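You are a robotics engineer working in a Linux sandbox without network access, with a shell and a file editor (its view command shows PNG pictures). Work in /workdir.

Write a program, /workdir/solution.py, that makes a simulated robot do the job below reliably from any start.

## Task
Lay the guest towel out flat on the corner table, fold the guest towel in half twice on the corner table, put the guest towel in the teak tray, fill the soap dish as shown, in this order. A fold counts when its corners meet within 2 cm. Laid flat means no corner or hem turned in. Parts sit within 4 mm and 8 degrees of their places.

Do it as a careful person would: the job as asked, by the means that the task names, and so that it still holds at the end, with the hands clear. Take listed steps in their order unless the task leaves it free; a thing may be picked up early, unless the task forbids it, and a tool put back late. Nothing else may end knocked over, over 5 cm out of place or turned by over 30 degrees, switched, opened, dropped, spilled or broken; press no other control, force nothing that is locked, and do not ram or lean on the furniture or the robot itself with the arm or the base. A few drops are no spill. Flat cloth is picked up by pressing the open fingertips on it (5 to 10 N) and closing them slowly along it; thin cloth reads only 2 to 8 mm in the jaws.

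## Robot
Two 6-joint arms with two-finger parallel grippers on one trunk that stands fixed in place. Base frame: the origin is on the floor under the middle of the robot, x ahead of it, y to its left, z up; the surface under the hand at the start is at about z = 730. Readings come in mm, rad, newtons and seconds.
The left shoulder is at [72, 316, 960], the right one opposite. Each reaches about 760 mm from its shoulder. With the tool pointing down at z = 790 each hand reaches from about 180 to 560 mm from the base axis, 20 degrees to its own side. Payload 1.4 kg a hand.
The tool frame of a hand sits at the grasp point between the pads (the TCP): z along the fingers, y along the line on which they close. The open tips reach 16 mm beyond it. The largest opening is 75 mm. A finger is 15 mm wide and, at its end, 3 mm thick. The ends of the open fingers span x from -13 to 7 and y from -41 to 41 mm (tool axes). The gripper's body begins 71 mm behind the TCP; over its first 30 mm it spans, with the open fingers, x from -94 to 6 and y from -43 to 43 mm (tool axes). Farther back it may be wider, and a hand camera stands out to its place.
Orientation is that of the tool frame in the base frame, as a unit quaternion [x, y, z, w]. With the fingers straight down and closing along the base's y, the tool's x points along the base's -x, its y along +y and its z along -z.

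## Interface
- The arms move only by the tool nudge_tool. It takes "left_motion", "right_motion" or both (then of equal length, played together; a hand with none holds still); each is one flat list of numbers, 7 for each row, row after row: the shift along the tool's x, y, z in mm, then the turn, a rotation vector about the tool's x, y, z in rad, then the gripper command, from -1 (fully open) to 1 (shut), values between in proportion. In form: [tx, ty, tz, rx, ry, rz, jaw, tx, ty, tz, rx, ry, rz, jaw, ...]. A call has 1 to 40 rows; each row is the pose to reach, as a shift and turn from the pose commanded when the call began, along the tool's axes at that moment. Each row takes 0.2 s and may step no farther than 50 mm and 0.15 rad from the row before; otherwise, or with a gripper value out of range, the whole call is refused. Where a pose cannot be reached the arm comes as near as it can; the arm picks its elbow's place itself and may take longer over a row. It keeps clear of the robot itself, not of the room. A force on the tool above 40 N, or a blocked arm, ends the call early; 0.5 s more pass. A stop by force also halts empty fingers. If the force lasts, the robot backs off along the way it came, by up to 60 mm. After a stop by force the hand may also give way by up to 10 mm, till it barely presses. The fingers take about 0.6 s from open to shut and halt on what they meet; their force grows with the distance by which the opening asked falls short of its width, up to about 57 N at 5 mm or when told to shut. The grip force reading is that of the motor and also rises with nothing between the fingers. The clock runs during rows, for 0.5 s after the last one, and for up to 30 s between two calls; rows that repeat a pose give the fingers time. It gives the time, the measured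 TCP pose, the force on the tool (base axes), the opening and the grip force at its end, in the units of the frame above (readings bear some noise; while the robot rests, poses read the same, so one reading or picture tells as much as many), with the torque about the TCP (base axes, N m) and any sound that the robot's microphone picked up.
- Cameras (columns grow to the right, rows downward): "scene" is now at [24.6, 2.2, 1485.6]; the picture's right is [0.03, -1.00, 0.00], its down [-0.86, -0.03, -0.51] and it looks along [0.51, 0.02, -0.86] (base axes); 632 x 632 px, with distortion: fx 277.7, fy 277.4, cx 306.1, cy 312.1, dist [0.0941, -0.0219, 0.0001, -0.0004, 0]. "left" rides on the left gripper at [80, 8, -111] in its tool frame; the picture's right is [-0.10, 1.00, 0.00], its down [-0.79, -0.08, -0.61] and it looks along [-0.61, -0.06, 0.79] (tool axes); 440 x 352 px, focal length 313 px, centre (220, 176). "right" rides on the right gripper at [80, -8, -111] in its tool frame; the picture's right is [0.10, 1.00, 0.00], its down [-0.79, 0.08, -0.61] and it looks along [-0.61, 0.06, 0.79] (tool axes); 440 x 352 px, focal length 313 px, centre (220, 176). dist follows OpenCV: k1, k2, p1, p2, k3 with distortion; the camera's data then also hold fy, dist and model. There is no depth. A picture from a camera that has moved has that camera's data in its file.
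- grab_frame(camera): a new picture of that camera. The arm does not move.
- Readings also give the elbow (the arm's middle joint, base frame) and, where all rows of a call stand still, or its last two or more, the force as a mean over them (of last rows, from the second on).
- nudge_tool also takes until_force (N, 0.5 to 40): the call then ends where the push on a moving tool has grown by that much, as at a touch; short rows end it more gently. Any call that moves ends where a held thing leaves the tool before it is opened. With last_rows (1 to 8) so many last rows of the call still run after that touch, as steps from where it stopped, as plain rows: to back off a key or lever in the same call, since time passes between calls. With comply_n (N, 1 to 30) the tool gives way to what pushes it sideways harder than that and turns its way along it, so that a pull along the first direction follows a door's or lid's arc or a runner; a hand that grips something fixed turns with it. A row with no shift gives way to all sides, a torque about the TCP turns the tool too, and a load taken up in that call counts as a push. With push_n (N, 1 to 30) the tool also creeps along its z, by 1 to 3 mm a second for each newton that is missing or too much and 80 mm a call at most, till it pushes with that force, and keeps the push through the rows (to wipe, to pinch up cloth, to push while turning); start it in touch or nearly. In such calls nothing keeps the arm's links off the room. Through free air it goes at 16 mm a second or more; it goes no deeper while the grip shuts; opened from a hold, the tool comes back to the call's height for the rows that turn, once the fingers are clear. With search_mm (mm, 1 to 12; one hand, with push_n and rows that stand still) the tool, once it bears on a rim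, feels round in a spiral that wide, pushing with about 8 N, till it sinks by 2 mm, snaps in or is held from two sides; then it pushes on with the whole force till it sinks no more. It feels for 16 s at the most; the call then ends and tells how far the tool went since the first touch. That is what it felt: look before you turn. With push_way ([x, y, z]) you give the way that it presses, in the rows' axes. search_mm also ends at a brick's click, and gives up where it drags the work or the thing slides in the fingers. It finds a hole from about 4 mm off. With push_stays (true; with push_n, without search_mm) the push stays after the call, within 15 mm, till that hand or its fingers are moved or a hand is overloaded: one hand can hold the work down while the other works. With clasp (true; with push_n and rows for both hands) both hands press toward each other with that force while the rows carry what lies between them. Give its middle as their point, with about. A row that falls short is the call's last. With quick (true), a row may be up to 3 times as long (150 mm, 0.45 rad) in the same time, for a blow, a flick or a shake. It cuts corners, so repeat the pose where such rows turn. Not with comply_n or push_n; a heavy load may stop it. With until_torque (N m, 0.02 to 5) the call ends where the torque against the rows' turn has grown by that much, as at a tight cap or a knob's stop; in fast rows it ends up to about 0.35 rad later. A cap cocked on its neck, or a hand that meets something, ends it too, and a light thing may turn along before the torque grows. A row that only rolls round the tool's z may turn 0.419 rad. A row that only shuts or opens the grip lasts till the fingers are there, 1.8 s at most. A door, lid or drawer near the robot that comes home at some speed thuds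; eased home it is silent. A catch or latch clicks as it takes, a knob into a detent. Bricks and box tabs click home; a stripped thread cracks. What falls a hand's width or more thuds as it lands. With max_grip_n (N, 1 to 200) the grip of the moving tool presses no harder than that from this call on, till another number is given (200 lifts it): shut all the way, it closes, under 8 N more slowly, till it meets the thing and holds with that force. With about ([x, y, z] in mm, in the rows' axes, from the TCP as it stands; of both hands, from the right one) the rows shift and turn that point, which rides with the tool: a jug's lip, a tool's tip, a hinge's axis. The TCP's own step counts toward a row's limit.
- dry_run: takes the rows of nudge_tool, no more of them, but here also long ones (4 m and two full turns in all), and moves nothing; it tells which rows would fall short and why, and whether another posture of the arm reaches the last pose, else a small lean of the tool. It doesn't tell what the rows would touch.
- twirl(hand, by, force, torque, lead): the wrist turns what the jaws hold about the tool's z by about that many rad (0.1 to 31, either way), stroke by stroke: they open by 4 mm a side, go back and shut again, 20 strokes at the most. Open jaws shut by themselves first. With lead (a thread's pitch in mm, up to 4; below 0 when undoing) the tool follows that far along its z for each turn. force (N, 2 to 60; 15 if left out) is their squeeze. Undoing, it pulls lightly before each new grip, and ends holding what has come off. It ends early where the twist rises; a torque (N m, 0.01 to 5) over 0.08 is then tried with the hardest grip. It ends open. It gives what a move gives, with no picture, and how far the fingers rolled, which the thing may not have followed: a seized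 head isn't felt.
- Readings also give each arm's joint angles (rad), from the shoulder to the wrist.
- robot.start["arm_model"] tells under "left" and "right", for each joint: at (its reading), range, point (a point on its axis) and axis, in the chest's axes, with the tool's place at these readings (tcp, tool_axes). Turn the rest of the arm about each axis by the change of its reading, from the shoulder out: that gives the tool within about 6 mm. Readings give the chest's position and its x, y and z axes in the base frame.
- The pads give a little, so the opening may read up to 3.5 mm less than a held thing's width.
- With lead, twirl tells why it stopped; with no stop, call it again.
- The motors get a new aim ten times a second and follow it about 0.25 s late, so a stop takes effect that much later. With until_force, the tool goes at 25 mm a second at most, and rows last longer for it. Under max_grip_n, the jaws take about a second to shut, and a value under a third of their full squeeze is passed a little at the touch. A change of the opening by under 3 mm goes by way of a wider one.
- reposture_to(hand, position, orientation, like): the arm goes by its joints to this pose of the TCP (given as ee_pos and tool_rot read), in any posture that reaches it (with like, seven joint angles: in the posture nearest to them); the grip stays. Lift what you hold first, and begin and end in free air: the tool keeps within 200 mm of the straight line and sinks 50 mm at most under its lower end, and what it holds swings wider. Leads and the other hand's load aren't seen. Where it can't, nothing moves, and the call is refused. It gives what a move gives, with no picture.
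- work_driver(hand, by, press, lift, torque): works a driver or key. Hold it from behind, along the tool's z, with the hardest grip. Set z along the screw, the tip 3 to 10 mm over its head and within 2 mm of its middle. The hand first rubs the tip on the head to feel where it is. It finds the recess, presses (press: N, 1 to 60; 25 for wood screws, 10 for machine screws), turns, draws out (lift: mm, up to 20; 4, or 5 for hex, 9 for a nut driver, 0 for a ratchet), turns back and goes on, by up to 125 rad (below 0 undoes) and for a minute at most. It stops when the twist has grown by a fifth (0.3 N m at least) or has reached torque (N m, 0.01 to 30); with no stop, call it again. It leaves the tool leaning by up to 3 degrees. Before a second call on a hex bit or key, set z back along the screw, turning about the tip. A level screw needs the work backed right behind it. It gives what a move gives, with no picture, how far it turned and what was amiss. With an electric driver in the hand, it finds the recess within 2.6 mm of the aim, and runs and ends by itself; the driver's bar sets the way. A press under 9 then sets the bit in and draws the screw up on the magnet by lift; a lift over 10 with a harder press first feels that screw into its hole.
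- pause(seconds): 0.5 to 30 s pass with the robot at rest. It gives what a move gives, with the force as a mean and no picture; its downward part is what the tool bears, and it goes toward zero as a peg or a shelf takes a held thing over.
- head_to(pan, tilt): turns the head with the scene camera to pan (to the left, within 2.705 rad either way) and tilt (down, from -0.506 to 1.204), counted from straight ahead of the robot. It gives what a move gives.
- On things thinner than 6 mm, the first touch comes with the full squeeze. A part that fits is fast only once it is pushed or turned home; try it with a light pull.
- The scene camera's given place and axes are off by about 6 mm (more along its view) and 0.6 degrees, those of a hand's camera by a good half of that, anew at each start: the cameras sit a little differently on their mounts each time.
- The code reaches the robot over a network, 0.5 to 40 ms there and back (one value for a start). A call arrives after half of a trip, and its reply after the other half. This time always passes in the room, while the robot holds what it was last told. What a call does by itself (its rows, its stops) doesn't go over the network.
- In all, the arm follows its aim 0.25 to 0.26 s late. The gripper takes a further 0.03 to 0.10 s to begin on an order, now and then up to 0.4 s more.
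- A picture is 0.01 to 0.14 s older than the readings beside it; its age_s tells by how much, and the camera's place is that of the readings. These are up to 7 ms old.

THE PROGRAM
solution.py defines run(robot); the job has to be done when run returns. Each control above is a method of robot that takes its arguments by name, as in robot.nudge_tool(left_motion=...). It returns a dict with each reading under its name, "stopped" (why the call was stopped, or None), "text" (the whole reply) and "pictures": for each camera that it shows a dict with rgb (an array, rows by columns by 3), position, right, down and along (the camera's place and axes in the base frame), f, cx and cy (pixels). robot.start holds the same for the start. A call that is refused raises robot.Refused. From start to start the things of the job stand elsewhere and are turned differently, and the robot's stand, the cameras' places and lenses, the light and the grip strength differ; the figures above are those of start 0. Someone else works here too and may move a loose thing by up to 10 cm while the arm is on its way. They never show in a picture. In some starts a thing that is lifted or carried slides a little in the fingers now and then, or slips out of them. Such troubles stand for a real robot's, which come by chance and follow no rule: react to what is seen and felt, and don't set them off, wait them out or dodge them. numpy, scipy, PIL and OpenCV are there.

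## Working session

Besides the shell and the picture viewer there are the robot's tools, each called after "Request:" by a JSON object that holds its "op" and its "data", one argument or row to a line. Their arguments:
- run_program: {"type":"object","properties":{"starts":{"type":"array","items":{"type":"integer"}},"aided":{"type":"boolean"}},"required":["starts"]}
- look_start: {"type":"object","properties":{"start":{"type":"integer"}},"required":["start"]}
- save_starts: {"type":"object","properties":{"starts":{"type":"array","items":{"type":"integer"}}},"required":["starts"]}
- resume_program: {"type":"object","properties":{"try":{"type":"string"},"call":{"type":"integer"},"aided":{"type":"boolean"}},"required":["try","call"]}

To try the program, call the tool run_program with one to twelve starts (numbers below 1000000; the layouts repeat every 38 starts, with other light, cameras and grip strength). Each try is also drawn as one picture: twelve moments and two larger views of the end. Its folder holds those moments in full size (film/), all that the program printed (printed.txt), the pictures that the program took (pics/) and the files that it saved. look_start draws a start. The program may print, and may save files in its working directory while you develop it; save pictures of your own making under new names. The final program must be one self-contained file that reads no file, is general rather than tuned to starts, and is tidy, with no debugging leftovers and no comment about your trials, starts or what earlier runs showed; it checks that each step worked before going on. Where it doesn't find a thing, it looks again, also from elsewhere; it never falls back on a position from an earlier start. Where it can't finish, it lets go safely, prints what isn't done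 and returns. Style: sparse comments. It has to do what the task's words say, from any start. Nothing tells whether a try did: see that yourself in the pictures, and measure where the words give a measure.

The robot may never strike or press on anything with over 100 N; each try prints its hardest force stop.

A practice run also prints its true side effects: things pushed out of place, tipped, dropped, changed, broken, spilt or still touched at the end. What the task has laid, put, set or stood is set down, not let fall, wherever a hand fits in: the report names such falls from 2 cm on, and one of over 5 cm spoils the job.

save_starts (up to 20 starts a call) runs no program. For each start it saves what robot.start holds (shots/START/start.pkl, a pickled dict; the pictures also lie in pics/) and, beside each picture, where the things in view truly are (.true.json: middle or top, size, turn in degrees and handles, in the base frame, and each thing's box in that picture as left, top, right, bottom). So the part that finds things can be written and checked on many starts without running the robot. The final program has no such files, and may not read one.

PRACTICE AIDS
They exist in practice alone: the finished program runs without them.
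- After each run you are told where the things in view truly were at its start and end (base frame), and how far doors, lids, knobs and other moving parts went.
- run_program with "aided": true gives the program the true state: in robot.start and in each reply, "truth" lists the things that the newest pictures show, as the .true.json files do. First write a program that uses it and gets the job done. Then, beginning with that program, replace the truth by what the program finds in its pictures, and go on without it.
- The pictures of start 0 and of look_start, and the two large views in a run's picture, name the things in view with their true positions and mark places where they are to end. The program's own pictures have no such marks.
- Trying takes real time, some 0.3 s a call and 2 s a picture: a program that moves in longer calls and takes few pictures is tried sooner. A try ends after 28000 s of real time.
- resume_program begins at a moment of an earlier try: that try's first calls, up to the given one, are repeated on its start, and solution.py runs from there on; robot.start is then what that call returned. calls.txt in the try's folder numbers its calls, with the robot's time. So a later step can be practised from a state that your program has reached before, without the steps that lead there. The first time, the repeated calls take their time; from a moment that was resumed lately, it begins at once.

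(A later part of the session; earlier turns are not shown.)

```bash
cd /workdir; cat src/g_towel.py
```

```text
# ---------------------------------------------------------------- handling the towel

SIGNS = {"left": 1, "right": -1}
OTHER = {"left": "right", "right": "left"}
PINCH_OPENING, CLOSED = 52.0, 4.0
TOUCH_Z = CLOTH_Z + TIP
PRESS = 17.0
PRESS_Z = TOUCH_Z - PRESS
NEAR = -TOWEL_WIDTH / 2
DIAGONAL = 578.0
PINCH_REACH = 590.0


def pinch_point(corner, heading, margin=6, opening=PINCH_OPENING):
    """Where to set the hand so that both fingertips stand just inside a corner."""
    inward = way(corner.out + np.pi + np.array([1, -1]) * (np.pi - corner.spread) / 2)
    depths = margin + opening / 2 * np.abs(inward @ across(way(heading))) + 8 * np.abs(inward @ way(heading))
    return corner.tip + np.linalg.solve(inward, depths)


def tips_at(xy, stance, above=0):
    """The pose with the fingertips that far above a place on the cloth."""
    return np.append(at_height(xy, CLOTH_Z + above) - TIP * frame(stance)[:, 2], stance[3:6])


def tips_of(pose):
    return pose[:3] + TIP * frame(pose)[:, 2]


class Towel:
    """Lays the towel out on the site, a Rect whose first axis points away from the robot."""

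    def __init__(self, bench, site):
        self.bench, self.arms, self.site = bench, bench.arms, site
        self.turns, self.skews, self.insets = (dict.fromkeys(SIDES, 0.0) for _ in range(3))
        self.view = self.border = self.starter = None
        self.creased = False

    def look(self):
        self.view = self.bench.look()
        self.border = towel_outline(self.view, self.bench.table)

    def corners(self):
        self.look()
        corners = find_corners(self.view, self.border)
        if not corners:
            raise Trouble("the towel shows no corner")
        return corners

    def corner_stance(self, side, corner, twist=0.0):
        turns = np.arange(-12, 12) * np.pi / 12
        costs = 0.5 * np.abs(wrap(turns - twist, np.pi)) + 0.1 * np.abs(turns)
        return self.arms.stance(side, at_height(corner.tip - 30 * way(corner.out), PRESS_Z), corner.out + turns, costs)

    def outline(self):
        """Looks at the towel, and gives the Rect round it and the widest gap between the two."""
        self.arms.park()
        self.look()
        box = bounding_rect(self.border, self.site.yaw)
        dent = norm(box.outline(20)[:, None] - self.border).min(1).max()
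        note('outline', box.centre, np.degrees(box.yaw), box.size, 'dent', dent)  #D
        return box, dent

    def corner_of(self, box, row, side):
        out = box.yaw + np.arctan2(SIGNS[side], row)
        return fit_corner(self.view, Corner(self.border[np.argmax(self.border @ way(out))], out), 15)

    def press(self, poses, tolerance=4):
        """Sets the fingertips down on the cloth, and gives the points that they met."""
        arms = self.arms
        hover = {side: shifted(pose, z=16) for side, pose in poses.items()}
        arms.move({side: shifted(pose, arms.aim[side][:2] - arms.pose(side)[:2]) for side, pose in hover.items()}, speed=15, rest=1)
        arms.settle(hover, tolerance, 2)
        spots = {side: tips_of(arms.pose(side))[:2] for side in poses}
        arms.move({side: shifted(arms.deeper(side, 9 * arms.give(side)), z=pose[2] - arms.aim[side][2])
                   for side, pose in poses.items()}, speed=15, rest=1)
        for _ in range(3):
            lacks = {side: 9 - arms.reading[side + "_ft_force"][2] for side in poses}
            deeper = {side: arms.deeper(side, min(lack * arms.give(side), 12)) for side, lack in lacks.items() if lack > 2}
            if deeper:
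                arms.move(deeper, speed=6)
        return {side: at_height(spot, tips_of(arms.pose(side))[2]) for side, spot in spots.items()}

    def gather(self, sides, least=1):
        """Closes the pressed fingertips along the cloth and lifts the pleats; lets all go again unless all hold."""
        arms = self.arms
        down = {side: np.append(arms.deeper(side, -3 * arms.give(side)), arms.aim[side][6]) for side in sides}
        arms.move({side: np.append(down[side][:6], SHUT) for side in sides}, speed=12, rest=1)
        arms.move({side: shifted(arms.aim[side], z=arms.pose(side)[2] + 28 - arms.aim[side][2]) for side in sides}, speed=20)
        if min(map(arms.gap, sides)) <= least:
            note('EMPTY'); print('empty')  #D
            arms.move({side: [pose[:6], pose, shifted(pose, z=60)] for side, pose in down.items()}, speed=12)

    def pinch(self, side, corner):
        """Pinches a corner, aiming by the hand camera, and at another angle if the fingers stay empty."""
        outward = self.site.yaw + SIGNS[side] * np.pi / 2
        for twist in (0, np.pi / 4, -np.pi / 4):
            stance, cost = self.corner_stance(side, corner, twist)
            if np.isinf(cost):
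                raise Trouble("the corner is out of reach")
            self.arms.travel({side: np.append(tips_at(pinch_point(corner, stance[3]), stance, 28), PINCH_OPENING)})
            seen = sure_corner(self.bench.look(side), corner, 30)
            note('pinch', side, corner.tip, 'seen', seen.tip - corner.tip, 'fit %.2f' % seen.fit, np.degrees([seen.out, seen.spread, *stance[3:]]))  #D
            self.turns[side] = outward + wrap(seen.out - outward) - stance[3]
            self.skews[side] = (seen.tip - corner.tip) @ self.site.axes[0]
            spot = pinch_point(seen, stance[3])
            self.insets[side] = norm(spot - seen.tip)
            self.press({side: tips_at(spot, stance)})
            self.gather([side])
            if self.holds(side):
                return
        raise Trouble("the fingers do not get hold of the towel")

    def holds(self, side):
        return self.arms.aim[side][6] == SHUT and self.arms.gap(side) > 1

    def check_hold(self, sides):
        if not all(map(self.holds, sides)):
            raise Trouble("the towel is not in the fingers")

    def holding(self, side, local, height, out):
        """The pose over a place on the site in which the held corner points out (counted towards its own side)."""
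        xy = self.site.world(np.add(local, (self.skews[side], 0)))
        ahead = bearing(side, xy)
        heading = self.site.yaw + SIGNS[side] * out - self.turns[side]
        return make_pose(xy, TOUCH_Z + height, np.clip(heading, ahead - 1.8, ahead + 1.8))

    def carry(self, stops, span, out, **options):
        """Moves both hands abreast through (depth on the site, height) stops."""
        self.arms.move({side: [self.holding(side, (depth, SIGNS[side] * span / 2), height, out) for depth, height in stops]
                        for side in SIDES}, **{"speed": 25, **options})
        self.check_hold(SIDES)

    def span(self):
        return norm(self.arms.pose("left")[:3] - self.arms.pose("right")[:3])

    def stretch(self, depth, height, out):
        """Lifts the hands and parts them until the cloth holds them back; gives the span that it allows."""
        lags = []
        for span in np.arange(self.span() - 40, 600, 25):
            self.carry([(depth, height)], span, out)
            note('stretch', span, self.span())  #D
            lags.append(span - self.span())
            if lags[-1] > max(11, 7.5 + np.median(lags)):
                break
        return 1.5 * self.span() - 0.5 * span

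    def release(self, strokes):
        """Undoes the pinches: the fingertips spread the cloth as they open, and stroke it out."""
        arms = self.arms
        down = {side: arms.deeper(side, 7 + 3 * arms.give(side)) for side in strokes}
        arms.move({side: [down[side], np.append(shifted(down[side], stroke / 2, 2), PINCH_OPENING), shifted(down[side], stroke, 4)]
                   for side, stroke in strokes.items()}, speed=10, rest=1)
        arms.move({side: shifted(arms.pose(side), z=30) for side in strokes}, speed=20)

    def draw_tail(self, side, short=0):
        """Lets the towel hang from one hand, then trails it so that its lowest corner lies free."""
        sign = SIGNS[side]
        # The tail has to stay within reach of the left hand.
        shift = np.clip(-self.site.centre[1] - 130, 0, 100) * (side == "right")
        top = self.site.world((-40, shift - sign * 130))
        ahead = bearing(side, top)
        start = self.arms.aim[side]
        hanging = make_pose(top, 1330, ahead, 1.5 * way(ahead))
        rising = make_pose((start[:2] + top) / 2, 1080, (start[3] + ahead) / 2, 0.6 * way(ahead))
        self.arms.move({side: [rising, hanging]}, speed=30, rest=3)
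        self.check_hold([side])
        peek('hang')  #D
        self.arms.move({side: [self.holding(side, (-40, shift + sign * (aside - short)), height, np.pi / 2)
                               for aside, height in ((70, 460), (250, 360), (290, 230))]}, speed=25)
        self.check_hold([side])

    def free_hand(self, side):
        arms = self.arms
        arms.move({side: shifted(arms.aim[side], -35 * SIGNS[side] * self.site.axes[1], TOUCH_Z + 8 - arms.aim[side][2])})
        self.release({side: np.zeros(2)})
        arms.park([side])

    def pinch_tail(self, side):
        for short in (0, 120):
            self.draw_tail(OTHER[side], short)
            tail = max(self.corners(), key=lambda c: SIGNS[side] * self.site.local(c.tip)[1] + 60 * c.quality)
            if np.isfinite(self.corner_stance(side, tail)[1]):
                break
        if norm(tail.tip - self.arms.aim[OTHER[side]][:2]) < 170:
            raise Trouble("the towel is held by its middle")
        self.pinch(side, tail)

    def drape(self, span, row):
        """Lays the hanging towel down so that the hands end at the far (row 1) or near (row -1) edge of the site."""
        stops = [(-135, 233), (-37, 187), (51, 121), (99, 55), (120, 30)]
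        self.carry([(row * depth, height) for depth, height in stops], span - 10, np.pi / 2)

    def lay_diagonal(self):
        """Works from any heap to a hold on two opposite corners, lays the towel down between them, and gives their span."""
        self.arms.park()

        def cost(option):
            side, corner = option
            cost = 0.05 * self.corner_stance(side, corner)[1] - corner.quality - 0.03 * SIGNS[side] * np.sin(corner.out - self.site.yaw)
            # A towel that has been folded here has its own corners on the near side.
            return cost + 0.2 * (side == self.starter) + 0.003 * self.creased * self.site.local(corner.tip)[0]

        first, corner = min(((side, corner) for corner in self.corners()[:4] for side in SIDES), key=cost)
        self.starter, self.creased = first, False
        self.pinch(first, corner)
        for _ in range(3):
            second = OTHER[first]
            self.pinch_tail(second)
            span = self.stretch(NEAR + 260, 280, np.pi / 2)
            peek('diag')  #D
            self.drape(span, -1)
            if span + sum(self.insets.values()) > DIAGONAL:
                return span
            # The first hand held a fold, but what hung lowest is sure to be a corner.
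            print('swap')  #D
            self.free_hand(first)
            first = second
        raise Trouble("the towel does not come open")

    def take_long_edge(self, span):
        """Changes one hand over to the corner of the upper layer; the stripe tells on which side that lies."""
        side = "right" if stripe_slant(self.bench.look(), self.site) > 0 else "left"
        expected = self.site.world((90, SIGNS[side] * 130))
        if norm(expected - BASES[side]) > PINCH_REACH:
            # Laid the other way, the towel has its other layer on top and its corners near.
            self.carry([(-110, 280)], span - 10, np.pi / 2, rest=2)
            self.drape(span, 1)
            side = OTHER[side]
            expected = self.site.world((-90, SIGNS[side] * 130))
        self.free_hand(side)
        self.pinch(side, min(self.corners(), key=lambda c: norm(c.tip - expected) - 100 * c.quality))
        note('slant', side, stripe_slant(self.view, self.site))  #D

    def run_up(self, point):
        """How far the hanging towel may come from a point towards the robot."""
        return np.clip(point[0] - PLATE_FRONT - 28, 10, 70)

    def lay(self):
        """Lays the towel down by its long edge, after sweeping its hem over the table to make it trail."""
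        span = self.stretch(NEAR + 150, 320, np.pi / 4)
        back = NEAR - self.run_up(self.site.world((NEAR, 0)))
        overhangs = self.bench.table.distance(self.site.world((back, 0))) > 28
        run_up = [(back, 320), (back, 220 if overhangs else 280), (NEAR + 100, 210)]
        sweep = run_up + [(NEAR + 220, 175), (NEAR + 290, 195), (NEAR + 310, 320)]
        self.carry(2 * sweep, span - 12, np.pi / 4, speed=35)
        self.carry(run_up + [(NEAR + 185, 135), (NEAR + 240, 60), (NEAR + 275, 2)], span - 3, np.pi / 4)
        peek('laid')  #D
        self.release({side: np.array([16, SIGNS[side] * 20]) @ self.site.axes for side in SIDES})

    def smooth(self, box, row):
        """Strokes the far (row 1) or near (row -1) corners outward."""
        arms, site, spots, pulls, stances = self.arms, self.site, {}, {}, {}
        border = site.local(self.border)
        tips = {side: border[np.argmax(border @ [row, SIGNS[side]])] for side in SIDES}
        hem = max(site.local(box.centre)[0] - box.size[0] / 2, NEAR)
        goal = hem + TOWEL_WIDTH + 10 if row > 0 else hem - 8
        for side, tip in tips.items():
            outward = np.array([[row], [SIGNS[side]]]) * site.axes
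            lack = TOWEL_LENGTH / 2 - abs(box.local(site.world(tip))[1])
            spots[side] = site.world(tip) - [15, 28] @ outward
            pulls[side] = np.clip([row * (goal - tip[0]) - 3, 17 + lack], [0, 20], [80, 50]) @ outward
            stances[side], cost = arms.stance(side, at_height(spots[side] + pulls[side], PRESS_Z),
                                              angle_of(outward.sum(0)) + np.arange(-6, 6) * np.pi / 6, cant=0.6)
            if np.isinf(cost):
                raise Trouble("the corner is out of reach")
        arms.travel({side: np.append(tips_at(spots[side], stances[side], 32), PINCH_OPENING) for side in SIDES})
        shifts = {side: outline_shift(self.bench.look(side), self.border, spots[side]) for side in SIDES}
        note('smooth', row, pulls, shifts)  #D
        arms.grip(SIDES, CLOSED)
        self.press({side: tips_at(spots[side] + shifts[side], stances[side], 5) for side in SIDES})
        arms.move({side: shifted(arms.aim[side], pulls[side]) for side in SIDES}, speed=10, rest=1)
        arms.move({side: shifted(arms.aim[side], z=60) for side in SIDES}, speed=15)

    def flaws(self, box):
        """For each corner how far it is from lying flat; up to one will do."""
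        tips = {(row, side): self.corner_of(box, row, side).tip for row in (1, -1) for side in SIDES}
        rim = box.outline(20)
        dents, flaws = norm(rim[:, None] - self.border).min(1), {}
        scale = np.clip(max(norm(tips[row, "left"] - tips[row, "right"]) for row in (1, -1)) / TOWEL_LENGTH, 0.965, 1.02)
        for (row, side), tip in tips.items():
            width, length = norm(tip - [tips[-row, side], tips[row, OTHER[side]]]) / scale
            dent = dents[(box.local(rim) * [row, SIGNS[side]] >= 0).all(1)].max()
            own = max(dent / 24, norm(self.border - tip).min() / 13)
            flaws[row, side] = max((TOWEL_WIDTH - width) / 15, (TOWEL_LENGTH - length) / 14, own), own
        note('flaws', np.array(list(flaws.values())).ravel())  #D
        return flaws

    def flatten(self, strokes=0):
        """Smooths the towel if it lies open on its site, and tells whether it then lies flat."""
        row = -1
        for left in reversed(range(strokes + 1)):
            box, dent = self.outline()
            if np.abs(self.site.size - box.size).max() > 70 or dent > 100 or norm(box.centre - self.site.centre) > 100:
                break
            flaws = self.flaws(box)
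            if max(flaws.values())[0] < 1:
                return True
            if left:
                row = max(flaws, key=lambda corner: flaws[corner][1] - 0.5 * (corner[0] == row))[0]
                self.smooth(box, row)
        return False

    def make_room(self):
        """Slides the tray and lifts the loose parts off the site."""
        bench = self.bench
        bench.refresh()
        bench.reserved = [self.site, self.outline()[0]]
        if self.site.gap(bench.find("tray")) < CLEARANCE:
            slide_tray(bench, tray_berth(bench, self.site))
        for name in SEATS:
            if name in bench.things and self.site.gap(bench.things[name]) < CLEARANCE:
                part = Part(bench, name)
                persist(part.set_aside, part.put_down, 3)

    def lay_flat(self):
        if not self.flatten():
            self.make_room()
            self.take_long_edge(self.lay_diagonal())
            self.lay()
            if not self.flatten(4):
                raise Trouble("the towel does not lie flat")

    def put_down(self):
        """Lays what the hands hold of the towel on the site and lets go."""
        arms, sides = self.arms, list(filter(self.holds, SIDES))
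        arms.park([side for side in SIDES if side not in sides])
        if len(sides) == 1:
            self.draw_tail(*sides)
        if sides:
            arms.move({side: [self.holding(side, (-30, SIGNS[side] * 220 / len(sides)), height, np.pi / 2) for height in (200, 20)]
                       for side in sides}, speed=25)
        arms.grip(SIDES, OPEN)
```

```bash
cd /workdir; for f in $(ls -d runs/0[6-9]*); do grep -h '^bar ' $f/printed.txt 2>/dev/null | grep '\[' | sed "s|^|$(basename $f) |" | cut -c1-150; done | tail -40; for s in 77 83 87 103 110; do echo == $s; grep -a -B7 'SEAT' runs/095_start$s/log.txt | grep -a -A7 -B7 'seated bar' | cut -c1-150 | tail -9; done
```

```text
== 77
286 pic p065_l
# locate seated bar [ 1.4  0.4 -0.2] [ 0.4  0.1 -0.2] 0.63
# SEAT [ 1.4  0.4 -0.2] [ 0.4  0.1 -0.2] true 
--
# down [0.3 0.9] -1.8 true 
332 t549  l n1 [491.2 371.1 795.6] [-91  -1  12] F [-6 -1  2] g 21.4
333 t550  l n3 [491.3 370.6 796.1] [-91  -1  12] F [-1  0  0] g 42.2
334 t552  l n4 [492.4 373.  835. ] [-90  -1  12] F [-2  0 -2] g 42.2
335 t553  l n5 [487.3 371.  831.4] [-91  -2  11] F [-8  0  1] g 75.0
== 83
275 pic p062_l
# locate seated bar [-0.1  0.6 -0.8] [ 0.4  0.  -1.1] 0.63
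# SEAT [-0.1  0.6 -0.8] [ 0.4  0.  -1.1] true 
--
# down [ 1. -0.] -1.48 true 
309 t528  l n1 [481.3 318.1 795.5] [-66   0   2] F [-4  0  0] g 21.4
310 t529  l n3 [483.1 318.9 795.4] [-66   0   2] F [-2  0  0] g 42.2
311 t530  l n4 [481.9 319.3 841.1] [-66   0   2] F [-2  0 -1] g 42.2
312 t532  l n5 [476.5 328.7 830.6] [-66   0   2] F [1 0 0] g 74.9
== 87
360 pic p070_l
# locate seated bar [ 0.6 -3.   0.2] [0.7 0.  0. ] 0.62
# SEAT [ 0.6 -3.   0.2] [0.7 0.  0. ] true 
--
# down [-0.3  0.3] -0.32 true 
400 t699  l n1 [437.6 314.8 804.7] [-70   3   3] F [-4  1  1] g 21.1
401 t701  l n3 [440.4 314.6 804.2] [-70   3   3] F [-1  1  1] g 42.2
402 t702  l n4 [439.7 315.8 849.1] [-70   3   3] F [-1  1  0] g 42.2
403 t704  l n5 [431.  328.5 837.1] [-70   3   3] F [1 0 0] g 74.9
== 103
270 pic p062_l
# locate seated bar [ 0.1 -0.2 -0. ] [ 0.1  0.  -0.6] 0.65
# SEAT [ 0.1 -0.2 -0. ] [ 0.1  0.  -0.6] true 
--
# down [0.5 0.8] -0.88 true 
340 t570  l n1 [431.7 318.9 796.2] [ 1 -4  1] F [-2  0  3] g 21.3
341 t572  l n3 [432.6 318.2 795.8] [ 1 -4  0] F [-1 -1  3] g 42.2
342 t573  l n4 [432.1 318.  836.4] [ 1 -4  0] F [ 4  1 -2] g 42.2
343 t575  l n5 [415.  318.4 828.7] [ 1 -4  0] F [1 1 0] g 75.0
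== 110
316 pic p074_l
# locate seated bar [ 1.  -3.7 -0.6] [ 0.2 -0.  -0.3] 0.59
# SEAT [ 1.  -3.7 -0.6] [ 0.2 -0.  -0.3] true 
--
# down [0.2 0.3] -0.13 true 
350 t598  l n1 [437.1 318.7 797.2] [-71  -1   0] F [-3  0  0] g 21.4
351 t600  l n3 [436.8 318.7 797.3] [-71  -1   0] F [0 0 0] g 42.1
352 t601  l n4 [437.4 318.6 838.8] [-72  -1   0] F [-6  1  0] g 42.1
353 t603  l n5 [431.8 331.4 830.8] [-71  -2   0] F [-1 -2 -1] g 74.9
```

```bash
cd /workdir; cat src/a_geom.py src/c_motion.py; cat dev/build.sh
```

```text
"""Lays out a guest towel, folds it twice, puts it in the tray and fills the soap dish.

Lengths are in mm, angles in rad. A pose is (x, y, z, heading, lean_x, lean_y): the hand
camera looks along the heading, and the lean is the way the fingers point off the vertical.
"""
import re
from contextlib import suppress

import cv2
import numpy as np
from scipy import ndimage
from scipy.optimize import least_squares
from scipy.spatial.transform import Rotation

TABLE_Z = 730.0
TABLE_SIZE = (590.0, 1130.0)
TOWEL_LENGTH, TOWEL_WIDTH = 500.0, 300.0
# A seated part is the box of its colour that shows once it is in the dish.
SIZES = {"tray": (320.0, 220.0, 28.0), "dish": (107.0, 67.0, 17.0), "lid": (107.0, 67.0, 29.0),
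         "drainer": (96.0, 56.0, 22.0), "bar": (68.0, 40.0, 21.0),
         "seated lid": (107.0, 67.0, 46.0), "seated drainer": (96.0, 56.0, 10.0), "seated bar": (68.0, 40.0, 10.0)}
COLOURS = {"tray": "wood", "lid": "blue", "dish": "blue", "drainer": "wood", "bar": "pink"}
KNOB_HEIGHT = 45.0
CARD_WIDTH, CARD_HEIGHT, CARD_SLOPE = 420.0, 265.0, 0.362

SIDES = ("left", "right")
BASES = {"left": np.array([60.0, 300.0]), "right": np.array([60.0, -300.0])}
PLATE_FRONT, PLATE_SIDE, PLATE_Z = 168.0, 440.0, 866.0
TIP = 16.0
OPEN, SHUT = 75.0, 0.0
UP = np.array([0.0, 0.0, 1.0])
DOWN = np.diag([-1.0, 1.0, -1.0])


class Trouble(Exception):
    """A step did not work out."""


def persist(work, recover, tries):
    for left in reversed(range(tries)):
        try:
            return work()
        except Trouble:
            note('TROUBLE', _tb.format_exc().split(': ')[-1].strip()); print('!', _tb.format_exc().split(': ')[-1].strip()[4:30])  #D
            with suppress(Trouble):
                recover()
            if tries == 8 and _G['t'] > 430: raise  #D
            if not left:
                raise


# ---------------------------------------------------------------- geometry

def norm(v):
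    return np.linalg.norm(v, axis=-1)


def unit(v):
    return v / np.maximum(norm(v), 1e-9)[..., None]


def way(angle):
    return np.stack([np.cos(angle), np.sin(angle)], -1)


def angle_of(v):
    return np.arctan2(v[..., 1], v[..., 0])


def across(v):
    return np.stack([-v[..., 1], v[..., 0]], -1)


def wrap(angle, period=2 * np.pi):
    return (angle + period / 2) % period - period / 2


def at_height(xy, z):
    xy = np.asarray(xy, float)
    return np.concatenate([xy, np.broadcast_to(z, xy.shape[:-1])[..., None]], -1)


def rot(vector):
    return Rotation.from_rotvec(vector).as_matrix()


def rot_z(angle):
    return rot(np.multiply.outer(angle, UP))


def rot_vector(matrix):
    return Rotation.from_matrix(matrix).as_rotvec()


def product(*axes):
    return np.stack(np.meshgrid(*axes, indexing="ij"), -1).reshape(-1, len(axes))


def climb(score, start, steps, halvings=3):
    """Maximises score by moving one coordinate at a time."""
    best, top = np.array(start, float), score(np.array(start, float))
    for scale in 0.5 ** np.arange(halvings + 1):
        for _ in range(12):
            trials = best + scale * np.vstack([np.diag(steps), -np.diag(steps)])
            values = [score(trial) for trial in trials]
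            if max(values) <= top:
                break
            best, top = trials[np.argmax(values)], max(values)
    return best, top


class Rect:
    """A rectangle on the table; size[0] runs along yaw."""

    def __init__(self, centre, yaw, size):
        self.centre, self.yaw = np.array(centre[:2], float), float(yaw)
        self.size = np.array(size[:2], float)
        self.axes = np.array([way(self.yaw), across(way(self.yaw))])

    def world(self, local):
        return self.centre + np.asarray(local, float) @ self.axes

    def local(self, xy):
        return (np.asarray(xy, float) - self.centre) @ self.axes.T

    def corners(self):
        return self.world(np.array([[1, 1], [1, -1], [-1, -1], [-1, 1]]) * self.size / 2)

    def outline(self, count=8):
        corners = self.corners()
        return np.linspace(corners, np.roll(corners, -1, 0), count, endpoint=False, axis=1).reshape(-1, 2)

    def moved(self, ahead, aside=0):
        return Rect(self.world((ahead, aside)), self.yaw, self.size)

    def grown(self, margin):
        return Rect(self.centre, self.yaw, self.size + 2 * np.asarray(margin))

    def distance(self, xy):
        return box_distance(self.local(xy), self.size / 2)

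    def gap(self, other):
        return min(self.distance(other.outline()).min(), other.distance(self.outline()).min())


def box_distance(local, half):
    excess = np.abs(local) - half
    return norm(np.maximum(excess, 0)) + np.minimum(excess.max(-1), 0)


class Grid:
    """Cells over a Rect: columns along its first axis, rows along its second."""

    def __init__(self, rect, step):
        self.rect, self.step = rect, step
        columns, rows = (rect.size / step).astype(int)
        self.shape = rows, columns
        self.points = self.xy(np.dstack(np.meshgrid(np.arange(columns), np.arange(rows))))

    def xy(self, cells):
        return self.rect.world(np.asarray(cells) * self.step - self.rect.size / 2)

    def cells(self, xy):
        return (self.rect.local(xy) + self.rect.size / 2) / self.step

    def peak(self, image):
        _, value, _, cell = cv2.minMaxLoc(image)
        return value, self.xy(cell)


# ---------------------------------------------------------------- arms

# Balls round an arm, as (link, x, y, z, radius); the links are hand, wrist and forearm.
FINGER_BALLS = [(0, -3, y, 0, 14) for y in (-28, 28)] + [(0, -12, y, -45, 25) for y in (-42, 42)]
LOOSE_BALLS = np.array(FINGER_BALLS + [
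    (0, -15, -42, -88, 28), (0, -15, 42, -88, 28), (0, -72, -18, -90, 28), (0, -72, 18, -90, 28), (0, -44, 0, -125, 32),
    (0, -104, -35, -83, 12), (0, -104, 35, -83, 12), (0, -44, 0, -166, 34), (0, 82, 0, -113, 22),
    (1, 66, 0, -8, 42), (1, 0, 0, -74, 52), (2, 0, 0, -84, 42)])
TIGHT_BALLS = np.array([
    (0, 95, 0, -128, 8), (0, 80, 0, -110, 18), (0, 14, 50, -68, 8), (0, 14, -50, -68, 8), (0, -65, -31, -135, 8), (0, -66, 32, -124, 5),
    (0, -107, 35, -81, 5), (0, -100, -35, -87, 3), (0, -5, -22, 0, 20), (0, -5, 22, 0, 20), (1, 54, 0, 0, 29),
    (1, 0, 0, 4, 31), (1, 85, -16, 17, 10), (1, 66, 0, -26, 31), (1, 81, 15, 6, 17), (1, 84, -21, -5, 11),
    (1, 3, 0, -63, 48), (2, 11, 0, -61, 35), (2, 0, 0, -100, 42), *[(2, 0, 0, z, 48) for z in (-135, -170, -205, -240)]])
UPPER_ARM, FOREARM, WRIST = 264.0, 252.24, 74.0
LEANS = np.array(sorted(product(*[np.arange(-1.2, 1.21, 0.05)] * 2), key=norm))


def frame(pose):
    pose = np.asarray(pose, float)
    return rot(at_height(-across(pose[..., 4:6]), 0.0)) @ rot_z(pose[..., 3]) @ DOWN


def bearing(side, point):
    return angle_of(np.asarray(point, float)[..., :2] - BASES[side])


def make_pose(xy, z, heading, lean=(0, 0)):
    return np.array([xy[0], xy[1], z, heading, lean[0], lean[1]], float)


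def shifted(pose, xy=(0, 0), z=0):
    return pose[:6] + make_pose(xy, z, 0)


def pose_of(side, position, axes):
    lean = unit(axes[:2, 2]) * np.arccos(np.clip(-axes[2, 2], -1, 1))
    level = frame(make_pose((0, 0), 0, 0, lean)).T @ axes
    out = bearing(side, position)
    return make_pose(position, position[2], out + wrap(-angle_of(level[:, 0]) - out), lean)


def arm_chain(side, poses, balls):
    """For each pose the slack to the joint limits (in about mm), and the centres of the balls."""
    axes = frame(poses)
    fingers = axes[:, :, 2]
    palm = poses[:, :3] - 166.3 * fingers - 44 * axes[:, :, 0]
    out = at_height(way(bearing(side, palm)), 0.0)
    aside = np.cross(UP, out)
    swing = np.arcsin(np.clip((fingers * aside).sum(1), -1, 1))[:, None]
    pitch = np.arctan2(-fingers[:, 2], (fingers * out).sum(1))[:, None]
    link = np.cos(pitch) * out - np.sin(pitch) * UP
    level = np.cos(swing) * aside - np.sin(swing) * link
    roll = np.arccos(np.clip((axes[:, :, 1] * level).sum(1), -1, 1))
    shoulder, wrist = at_height(BASES[side], 960.0) + 20 * out, palm - WRIST * link
    span = norm(wrist - shoulder)
    bend = np.arccos(np.clip((span ** 2 - UPPER_ARM ** 2 - FOREARM ** 2) / (2 * UPPER_ARM * FOREARM), -1, 1))
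    tip = np.arctan2(((wrist - shoulder) * out).sum(1), (wrist - shoulder)[:, 2])
    tip -= np.arctan2(FOREARM * np.sin(bend), UPPER_ARM + FOREARM * np.cos(bend))
    flex = pitch[:, 0] - tip - bend + 1.3306
    joints = np.min([2.74 - bend, 1.49 - np.abs(flex), 1.3 - np.abs(swing[:, 0]), 2.01 - roll, tip + 1.0], 0)
    elbow = shoulder + UPPER_ARM * (np.sin(tip)[:, None] * out + np.cos(tip)[:, None] * UP)
    links = [axes] + [np.stack([np.cross(along, aside), aside, along], 2) for along in (link, unit(wrist - elbow))]
    origins, links = np.stack([poses[:, :3], palm, wrist], 1)[:, balls[:, 0]], np.stack(links, 1)[:, balls[:, 0]]
    return np.minimum(509 - span, 100 * joints), origins + (links * balls[:, None, 1:4]).sum(-1)


def arm_gaps(left, right):
    """The gaps between the arms, given by the centres of their balls."""
    radii = np.float32(TIGHT_BALLS[:, 4])
    squares = sum((left[..., :, None, axis] - right[..., None, :, axis]) ** 2 for axis in range(3))
    return (np.sqrt(squares) - (radii[:, None] + radii)).min((-1, -2))


class Arms:
    """Moves the hands through poses in the base frame, clear of the known obstacles."""

    def __init__(self, robot):
        self.robot, self.reading = robot, robot.start
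        self.obstacles = [(Rect((PLATE_FRONT - 130, 0), 0, (260, 2 * PLATE_SIDE)), 0, PLATE_Z)]
        self.swing = {"left": 0.6, "right": 0.0}
        self.tilt = {side: np.zeros(2) for side in SIDES}
        self.aim = {side: np.append(self.pose(side), OPEN) for side in SIDES}
        self.adrift = set(SIDES)

    def pose(self, side):
        axes = Rotation.from_quat(self.reading[side + "_tool_rot"]).as_matrix()
        pose = pose_of(side, self.reading[side + "_ee_pos"], axes)
        return 2 * pose - self.as_read(side, pose)

    def as_read(self, side, poses):
        """The poses less the tilt (outward, sideways) that the hand has beyond its readings."""
        poses = np.array(poses, float)
        out = way(bearing(side, poses))
        poses[..., 4:6] -= out * self.tilt[side][0] + across(out) * self.tilt[side][1]
        return poses

    def add_tilt(self, side, tilt):
        told = self.as_read(side, self.aim[side])
        self.tilt[side] += tilt
        self.aim[side] += told - self.as_read(side, self.aim[side])

    def gap(self, side):
        return self.reading[side + "_finger_gap"]

    def give(self, side):
        """How far the hand yields upward for each newton."""
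        return (norm(self.aim[side][:2] - BASES[side]) / 350) ** 2

    def deeper(self, side, depth):
        """The aim, shifted so that the yielding arm presses straight down."""
        return shifted(self.aim[side], -0.45 * depth * way(bearing(side, self.aim[side])), -depth)

    def slack(self, side, poses):
        """How far each pose stays from joint limits and obstacles; negative if it will not do."""
        slack, centres = arm_chain(side, np.atleast_2d(self.as_read(side, poses)), LOOSE_BALLS)
        radii = LOOSE_BALLS[:, 4]
        above = (centres[..., 2] - radii)[:, len(FINGER_BALLS):].min(1) - TABLE_Z
        slack = np.minimum(slack, above - 12)
        for rect, low, high in self.obstacles:
            local = at_height(rect.local(centres[..., :2]), centres[..., 2] - (low + high) / 2)
            gaps = box_distance(local, np.append(rect.size, high - low) / 2) - radii
            slack = np.minimum(slack, gaps.min(1) - 8)
        return slack

    def balls(self, side, poses):
        return np.float32(arm_chain(side, np.atleast_2d(self.as_read(side, poses)), TIGHT_BALLS)[1])

    def eased(self, side, pose):
        """The pose with as little extra lean as makes it possible."""
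        for leans in (LEANS[:1], LEANS[:150], LEANS):
            trials = np.tile(pose, (len(leans), 1))
            trials[:, 4:6] += leans
            slack = np.minimum(self.slack(side, trials), 0)
            if slack.max() == 0:
                break
        return trials[slack.argmax()]

    def stance(self, side, point, headings, costs=0, cant=0.1, lean=(0, 0)):
        """The best pose at a point for one of the headings, within cant of that lean sideways, and its cost."""
        headings = np.atleast_1d(headings)
        out = bearing(side, point)
        index, ahead, aside = product(range(len(headings)), np.arange(-0.6, 0.66, 0.04), np.linspace(-cant, cant, 9)).T
        index = index.astype(int)
        heading = out + wrap(headings[index] - out)
        lean = lean + way(heading) * ahead[:, None] + across(way(heading)) * aside[:, None]
        poses = np.column_stack([np.tile(point, (len(index), 1)), heading, lean])
        cost = np.broadcast_to(costs, headings.shape)[index] + np.abs(ahead) + 0.4 * np.abs(aside) / max(cant, 0.1)
        cost += 0.03 * np.abs(heading - out) + np.where(self.slack(side, poses) < 3, np.inf, 0)
        return poses[cost.argmin()], cost.min()

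    def move(self, ways, speed=40, rest=0, **options):
        """Takes each hand through its poses, in step; a seventh number in a pose is the jaws' opening."""
        paths = {side: [self.aim[side]] for side in ways}
        for goals in zip(*[np.atleast_2d(poses) if isinstance(poses, np.ndarray) else poses for poses in ways.values()]):
            legs = [(paths[side][-1], self.eased(side, np.append(goal, paths[side][-1][6])[:7]))
                    for side, goal in zip(ways, goals)]
            count = max(self._rows_for(start, end, speed) for start, end in legs)
            for side, (start, end) in zip(ways, legs):
                paths[side] += [self.eased(side, pose) for pose in np.linspace(start, end, count + 1)[1:]]
        gaps = arm_gaps(*[self.balls(side, paths.get(side, self.aim[side])) for side in SIDES])
        if gaps.min() < 30: note('gap', gaps.min())  #D
        paths = np.stack([paths[side] for side in ways], 1)
        rows = []
        for start, end, gap in zip(paths, paths[1:], np.minimum(gaps[:-1], gaps[1:])):
            # Each arm lags its aim, so hands that are close together have to go slowly.
            stride = np.clip(0.4 * (gap - 8), 4, 49)
            count = max(self._rows_for(*leg, stride, 0.148) for leg in zip(start, end))
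            rows += list(np.linspace(start, end, count + 1)[1:])
        rows += rows[-1:] * rest
        return all(self._send(list(ways), np.array(rows[k:k + 40]), options) for k in range(0, len(rows), 40))

    @staticmethod
    def _rows_for(start, end, speed, turn=0.12):
        step = end - start
        return int(np.ceil(max(norm(step[:3]) / speed, abs(step[6]) / speed, 1,
                               8 * norm(rot_vector(frame(start + step / 8) @ frame(start).T)) / turn,
                               8 * norm(rot_vector(frame(end - step / 8) @ frame(end).T)) / turn)))

    def _send(self, sides, rows, options):
        motions = {}
        for side, path in zip(sides, rows.transpose(1, 0, 2)):
            axes, path = frame(self.as_read(side, self.aim[side])), self.as_read(side, path)
            steps = [(path[:, :3] - self.aim[side][:3]) @ axes, rot_vector(axes.T @ frame(path)),
                     np.clip(1 - 2 * path[:, 6:] / OPEN, -1, 1)]
            motions[side + "_motion"] = np.hstack(steps).ravel().tolist()
        self.reading = self.robot.nudge_tool(**motions, **options)
        done = not self.reading["stopped"] and "short" not in self.reading["text"]
        for side, goal in zip(sides, rows[-1]):
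            self.aim[side] = goal if done else np.append(self.pose(side), goal[6])
        if not done:
            self.adrift.update(sides)
        # Cloth that settles in the jaws ends a call just as a lost thing does.
        slip = re.search(r"row (\d+).*left the tool", self.reading["stopped"] or "")
        if slip:
            return self.move(dict(zip(sides, rows[int(slip[1]) - 1:].transpose(1, 0, 2))), 45, **options)
        return done

    def grip(self, sides, opening, speed=25, **options):
        return self.move({side: np.append(self.aim[side][:6], opening) for side in sides}, speed, **options)

    def travel(self, goals, speed=45, safe=TABLE_Z + 100):
        """Lifts the hands, swings them round their bases and lowers them to their goals."""
        ways = {}
        for side, goal in goals.items():
            ends = np.array([self.aim[side], np.append(goal, self.aim[side][6])[:7]])
            ends[:, 2] = np.maximum(ends[:, 2], safe)
            poses = np.linspace(*ends, 4)
            radii, angles = np.linspace(*norm(ends[:, :2] - BASES[side]), 4), np.linspace(*bearing(side, ends), 4)
            poses[:, :2] = BASES[side] + radii[:, None] * way(angles)
            ways[side] = list(poses) + [goal]
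        return self.move(ways, speed)

    def settle(self, goals, tolerance=1.0, rounds=3):
        """Corrects the aim until the hands are read at their goals."""
        for _ in range(rounds):
            misses = {side: goal[:6] - self.pose(side) for side, goal in goals.items()}
            if max(max(norm(miss[:3]), 60 * norm(miss[3:])) for miss in misses.values()) < tolerance:
                break
            limit = np.repeat([15, 0.08], 3)
            self.move({side: self.aim[side][:6] + np.clip(miss, -limit, limit) for side, miss in misses.items()})

    def park(self, sides=SIDES):
        """Takes the hands out of the scene camera's view of the table."""
        goals = {}
        for side in sides:
            out = self.swing[side]
            goal = make_pose(BASES[side] + 330 * way(out), 1210, out, 1.5 * way(out))
            if norm(goal - self.aim[side][:6]) > 1:
                goals[side] = goal
        if goals:
            self.travel(goals)
        for side in self.adrift & set(goals):
            turn = Rotation.from_matrix(frame(self.as_read(side, goals[side]))).as_quat()
            with suppress(self.robot.Refused):
                self.reading = self.robot.reposture_to(hand=side, position=goals[side][:3].tolist(), orientation=turn.tolist())
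                self.aim[side] = np.append(goals[side], self.aim[side][6])
                self.adrift.remove(side)


#!/bin/bash
# build.sh [experiment.py|-] [kept.pkl ...]
cd /workdir
x=$1; shift
{ cat src/[a-z]_*.py; [ -n "$x" ] && [ "$x" != - ] && cat dev/$x; [ -n "$1" ] && python3 -c "import sys;print('KEPT=%r'%[open(p,'rb').read() for p in sys.argv[1:]])" "$@"; cat dev/tail.py; } > solution.py
python3 -m py_compile solution.py && echo built
```

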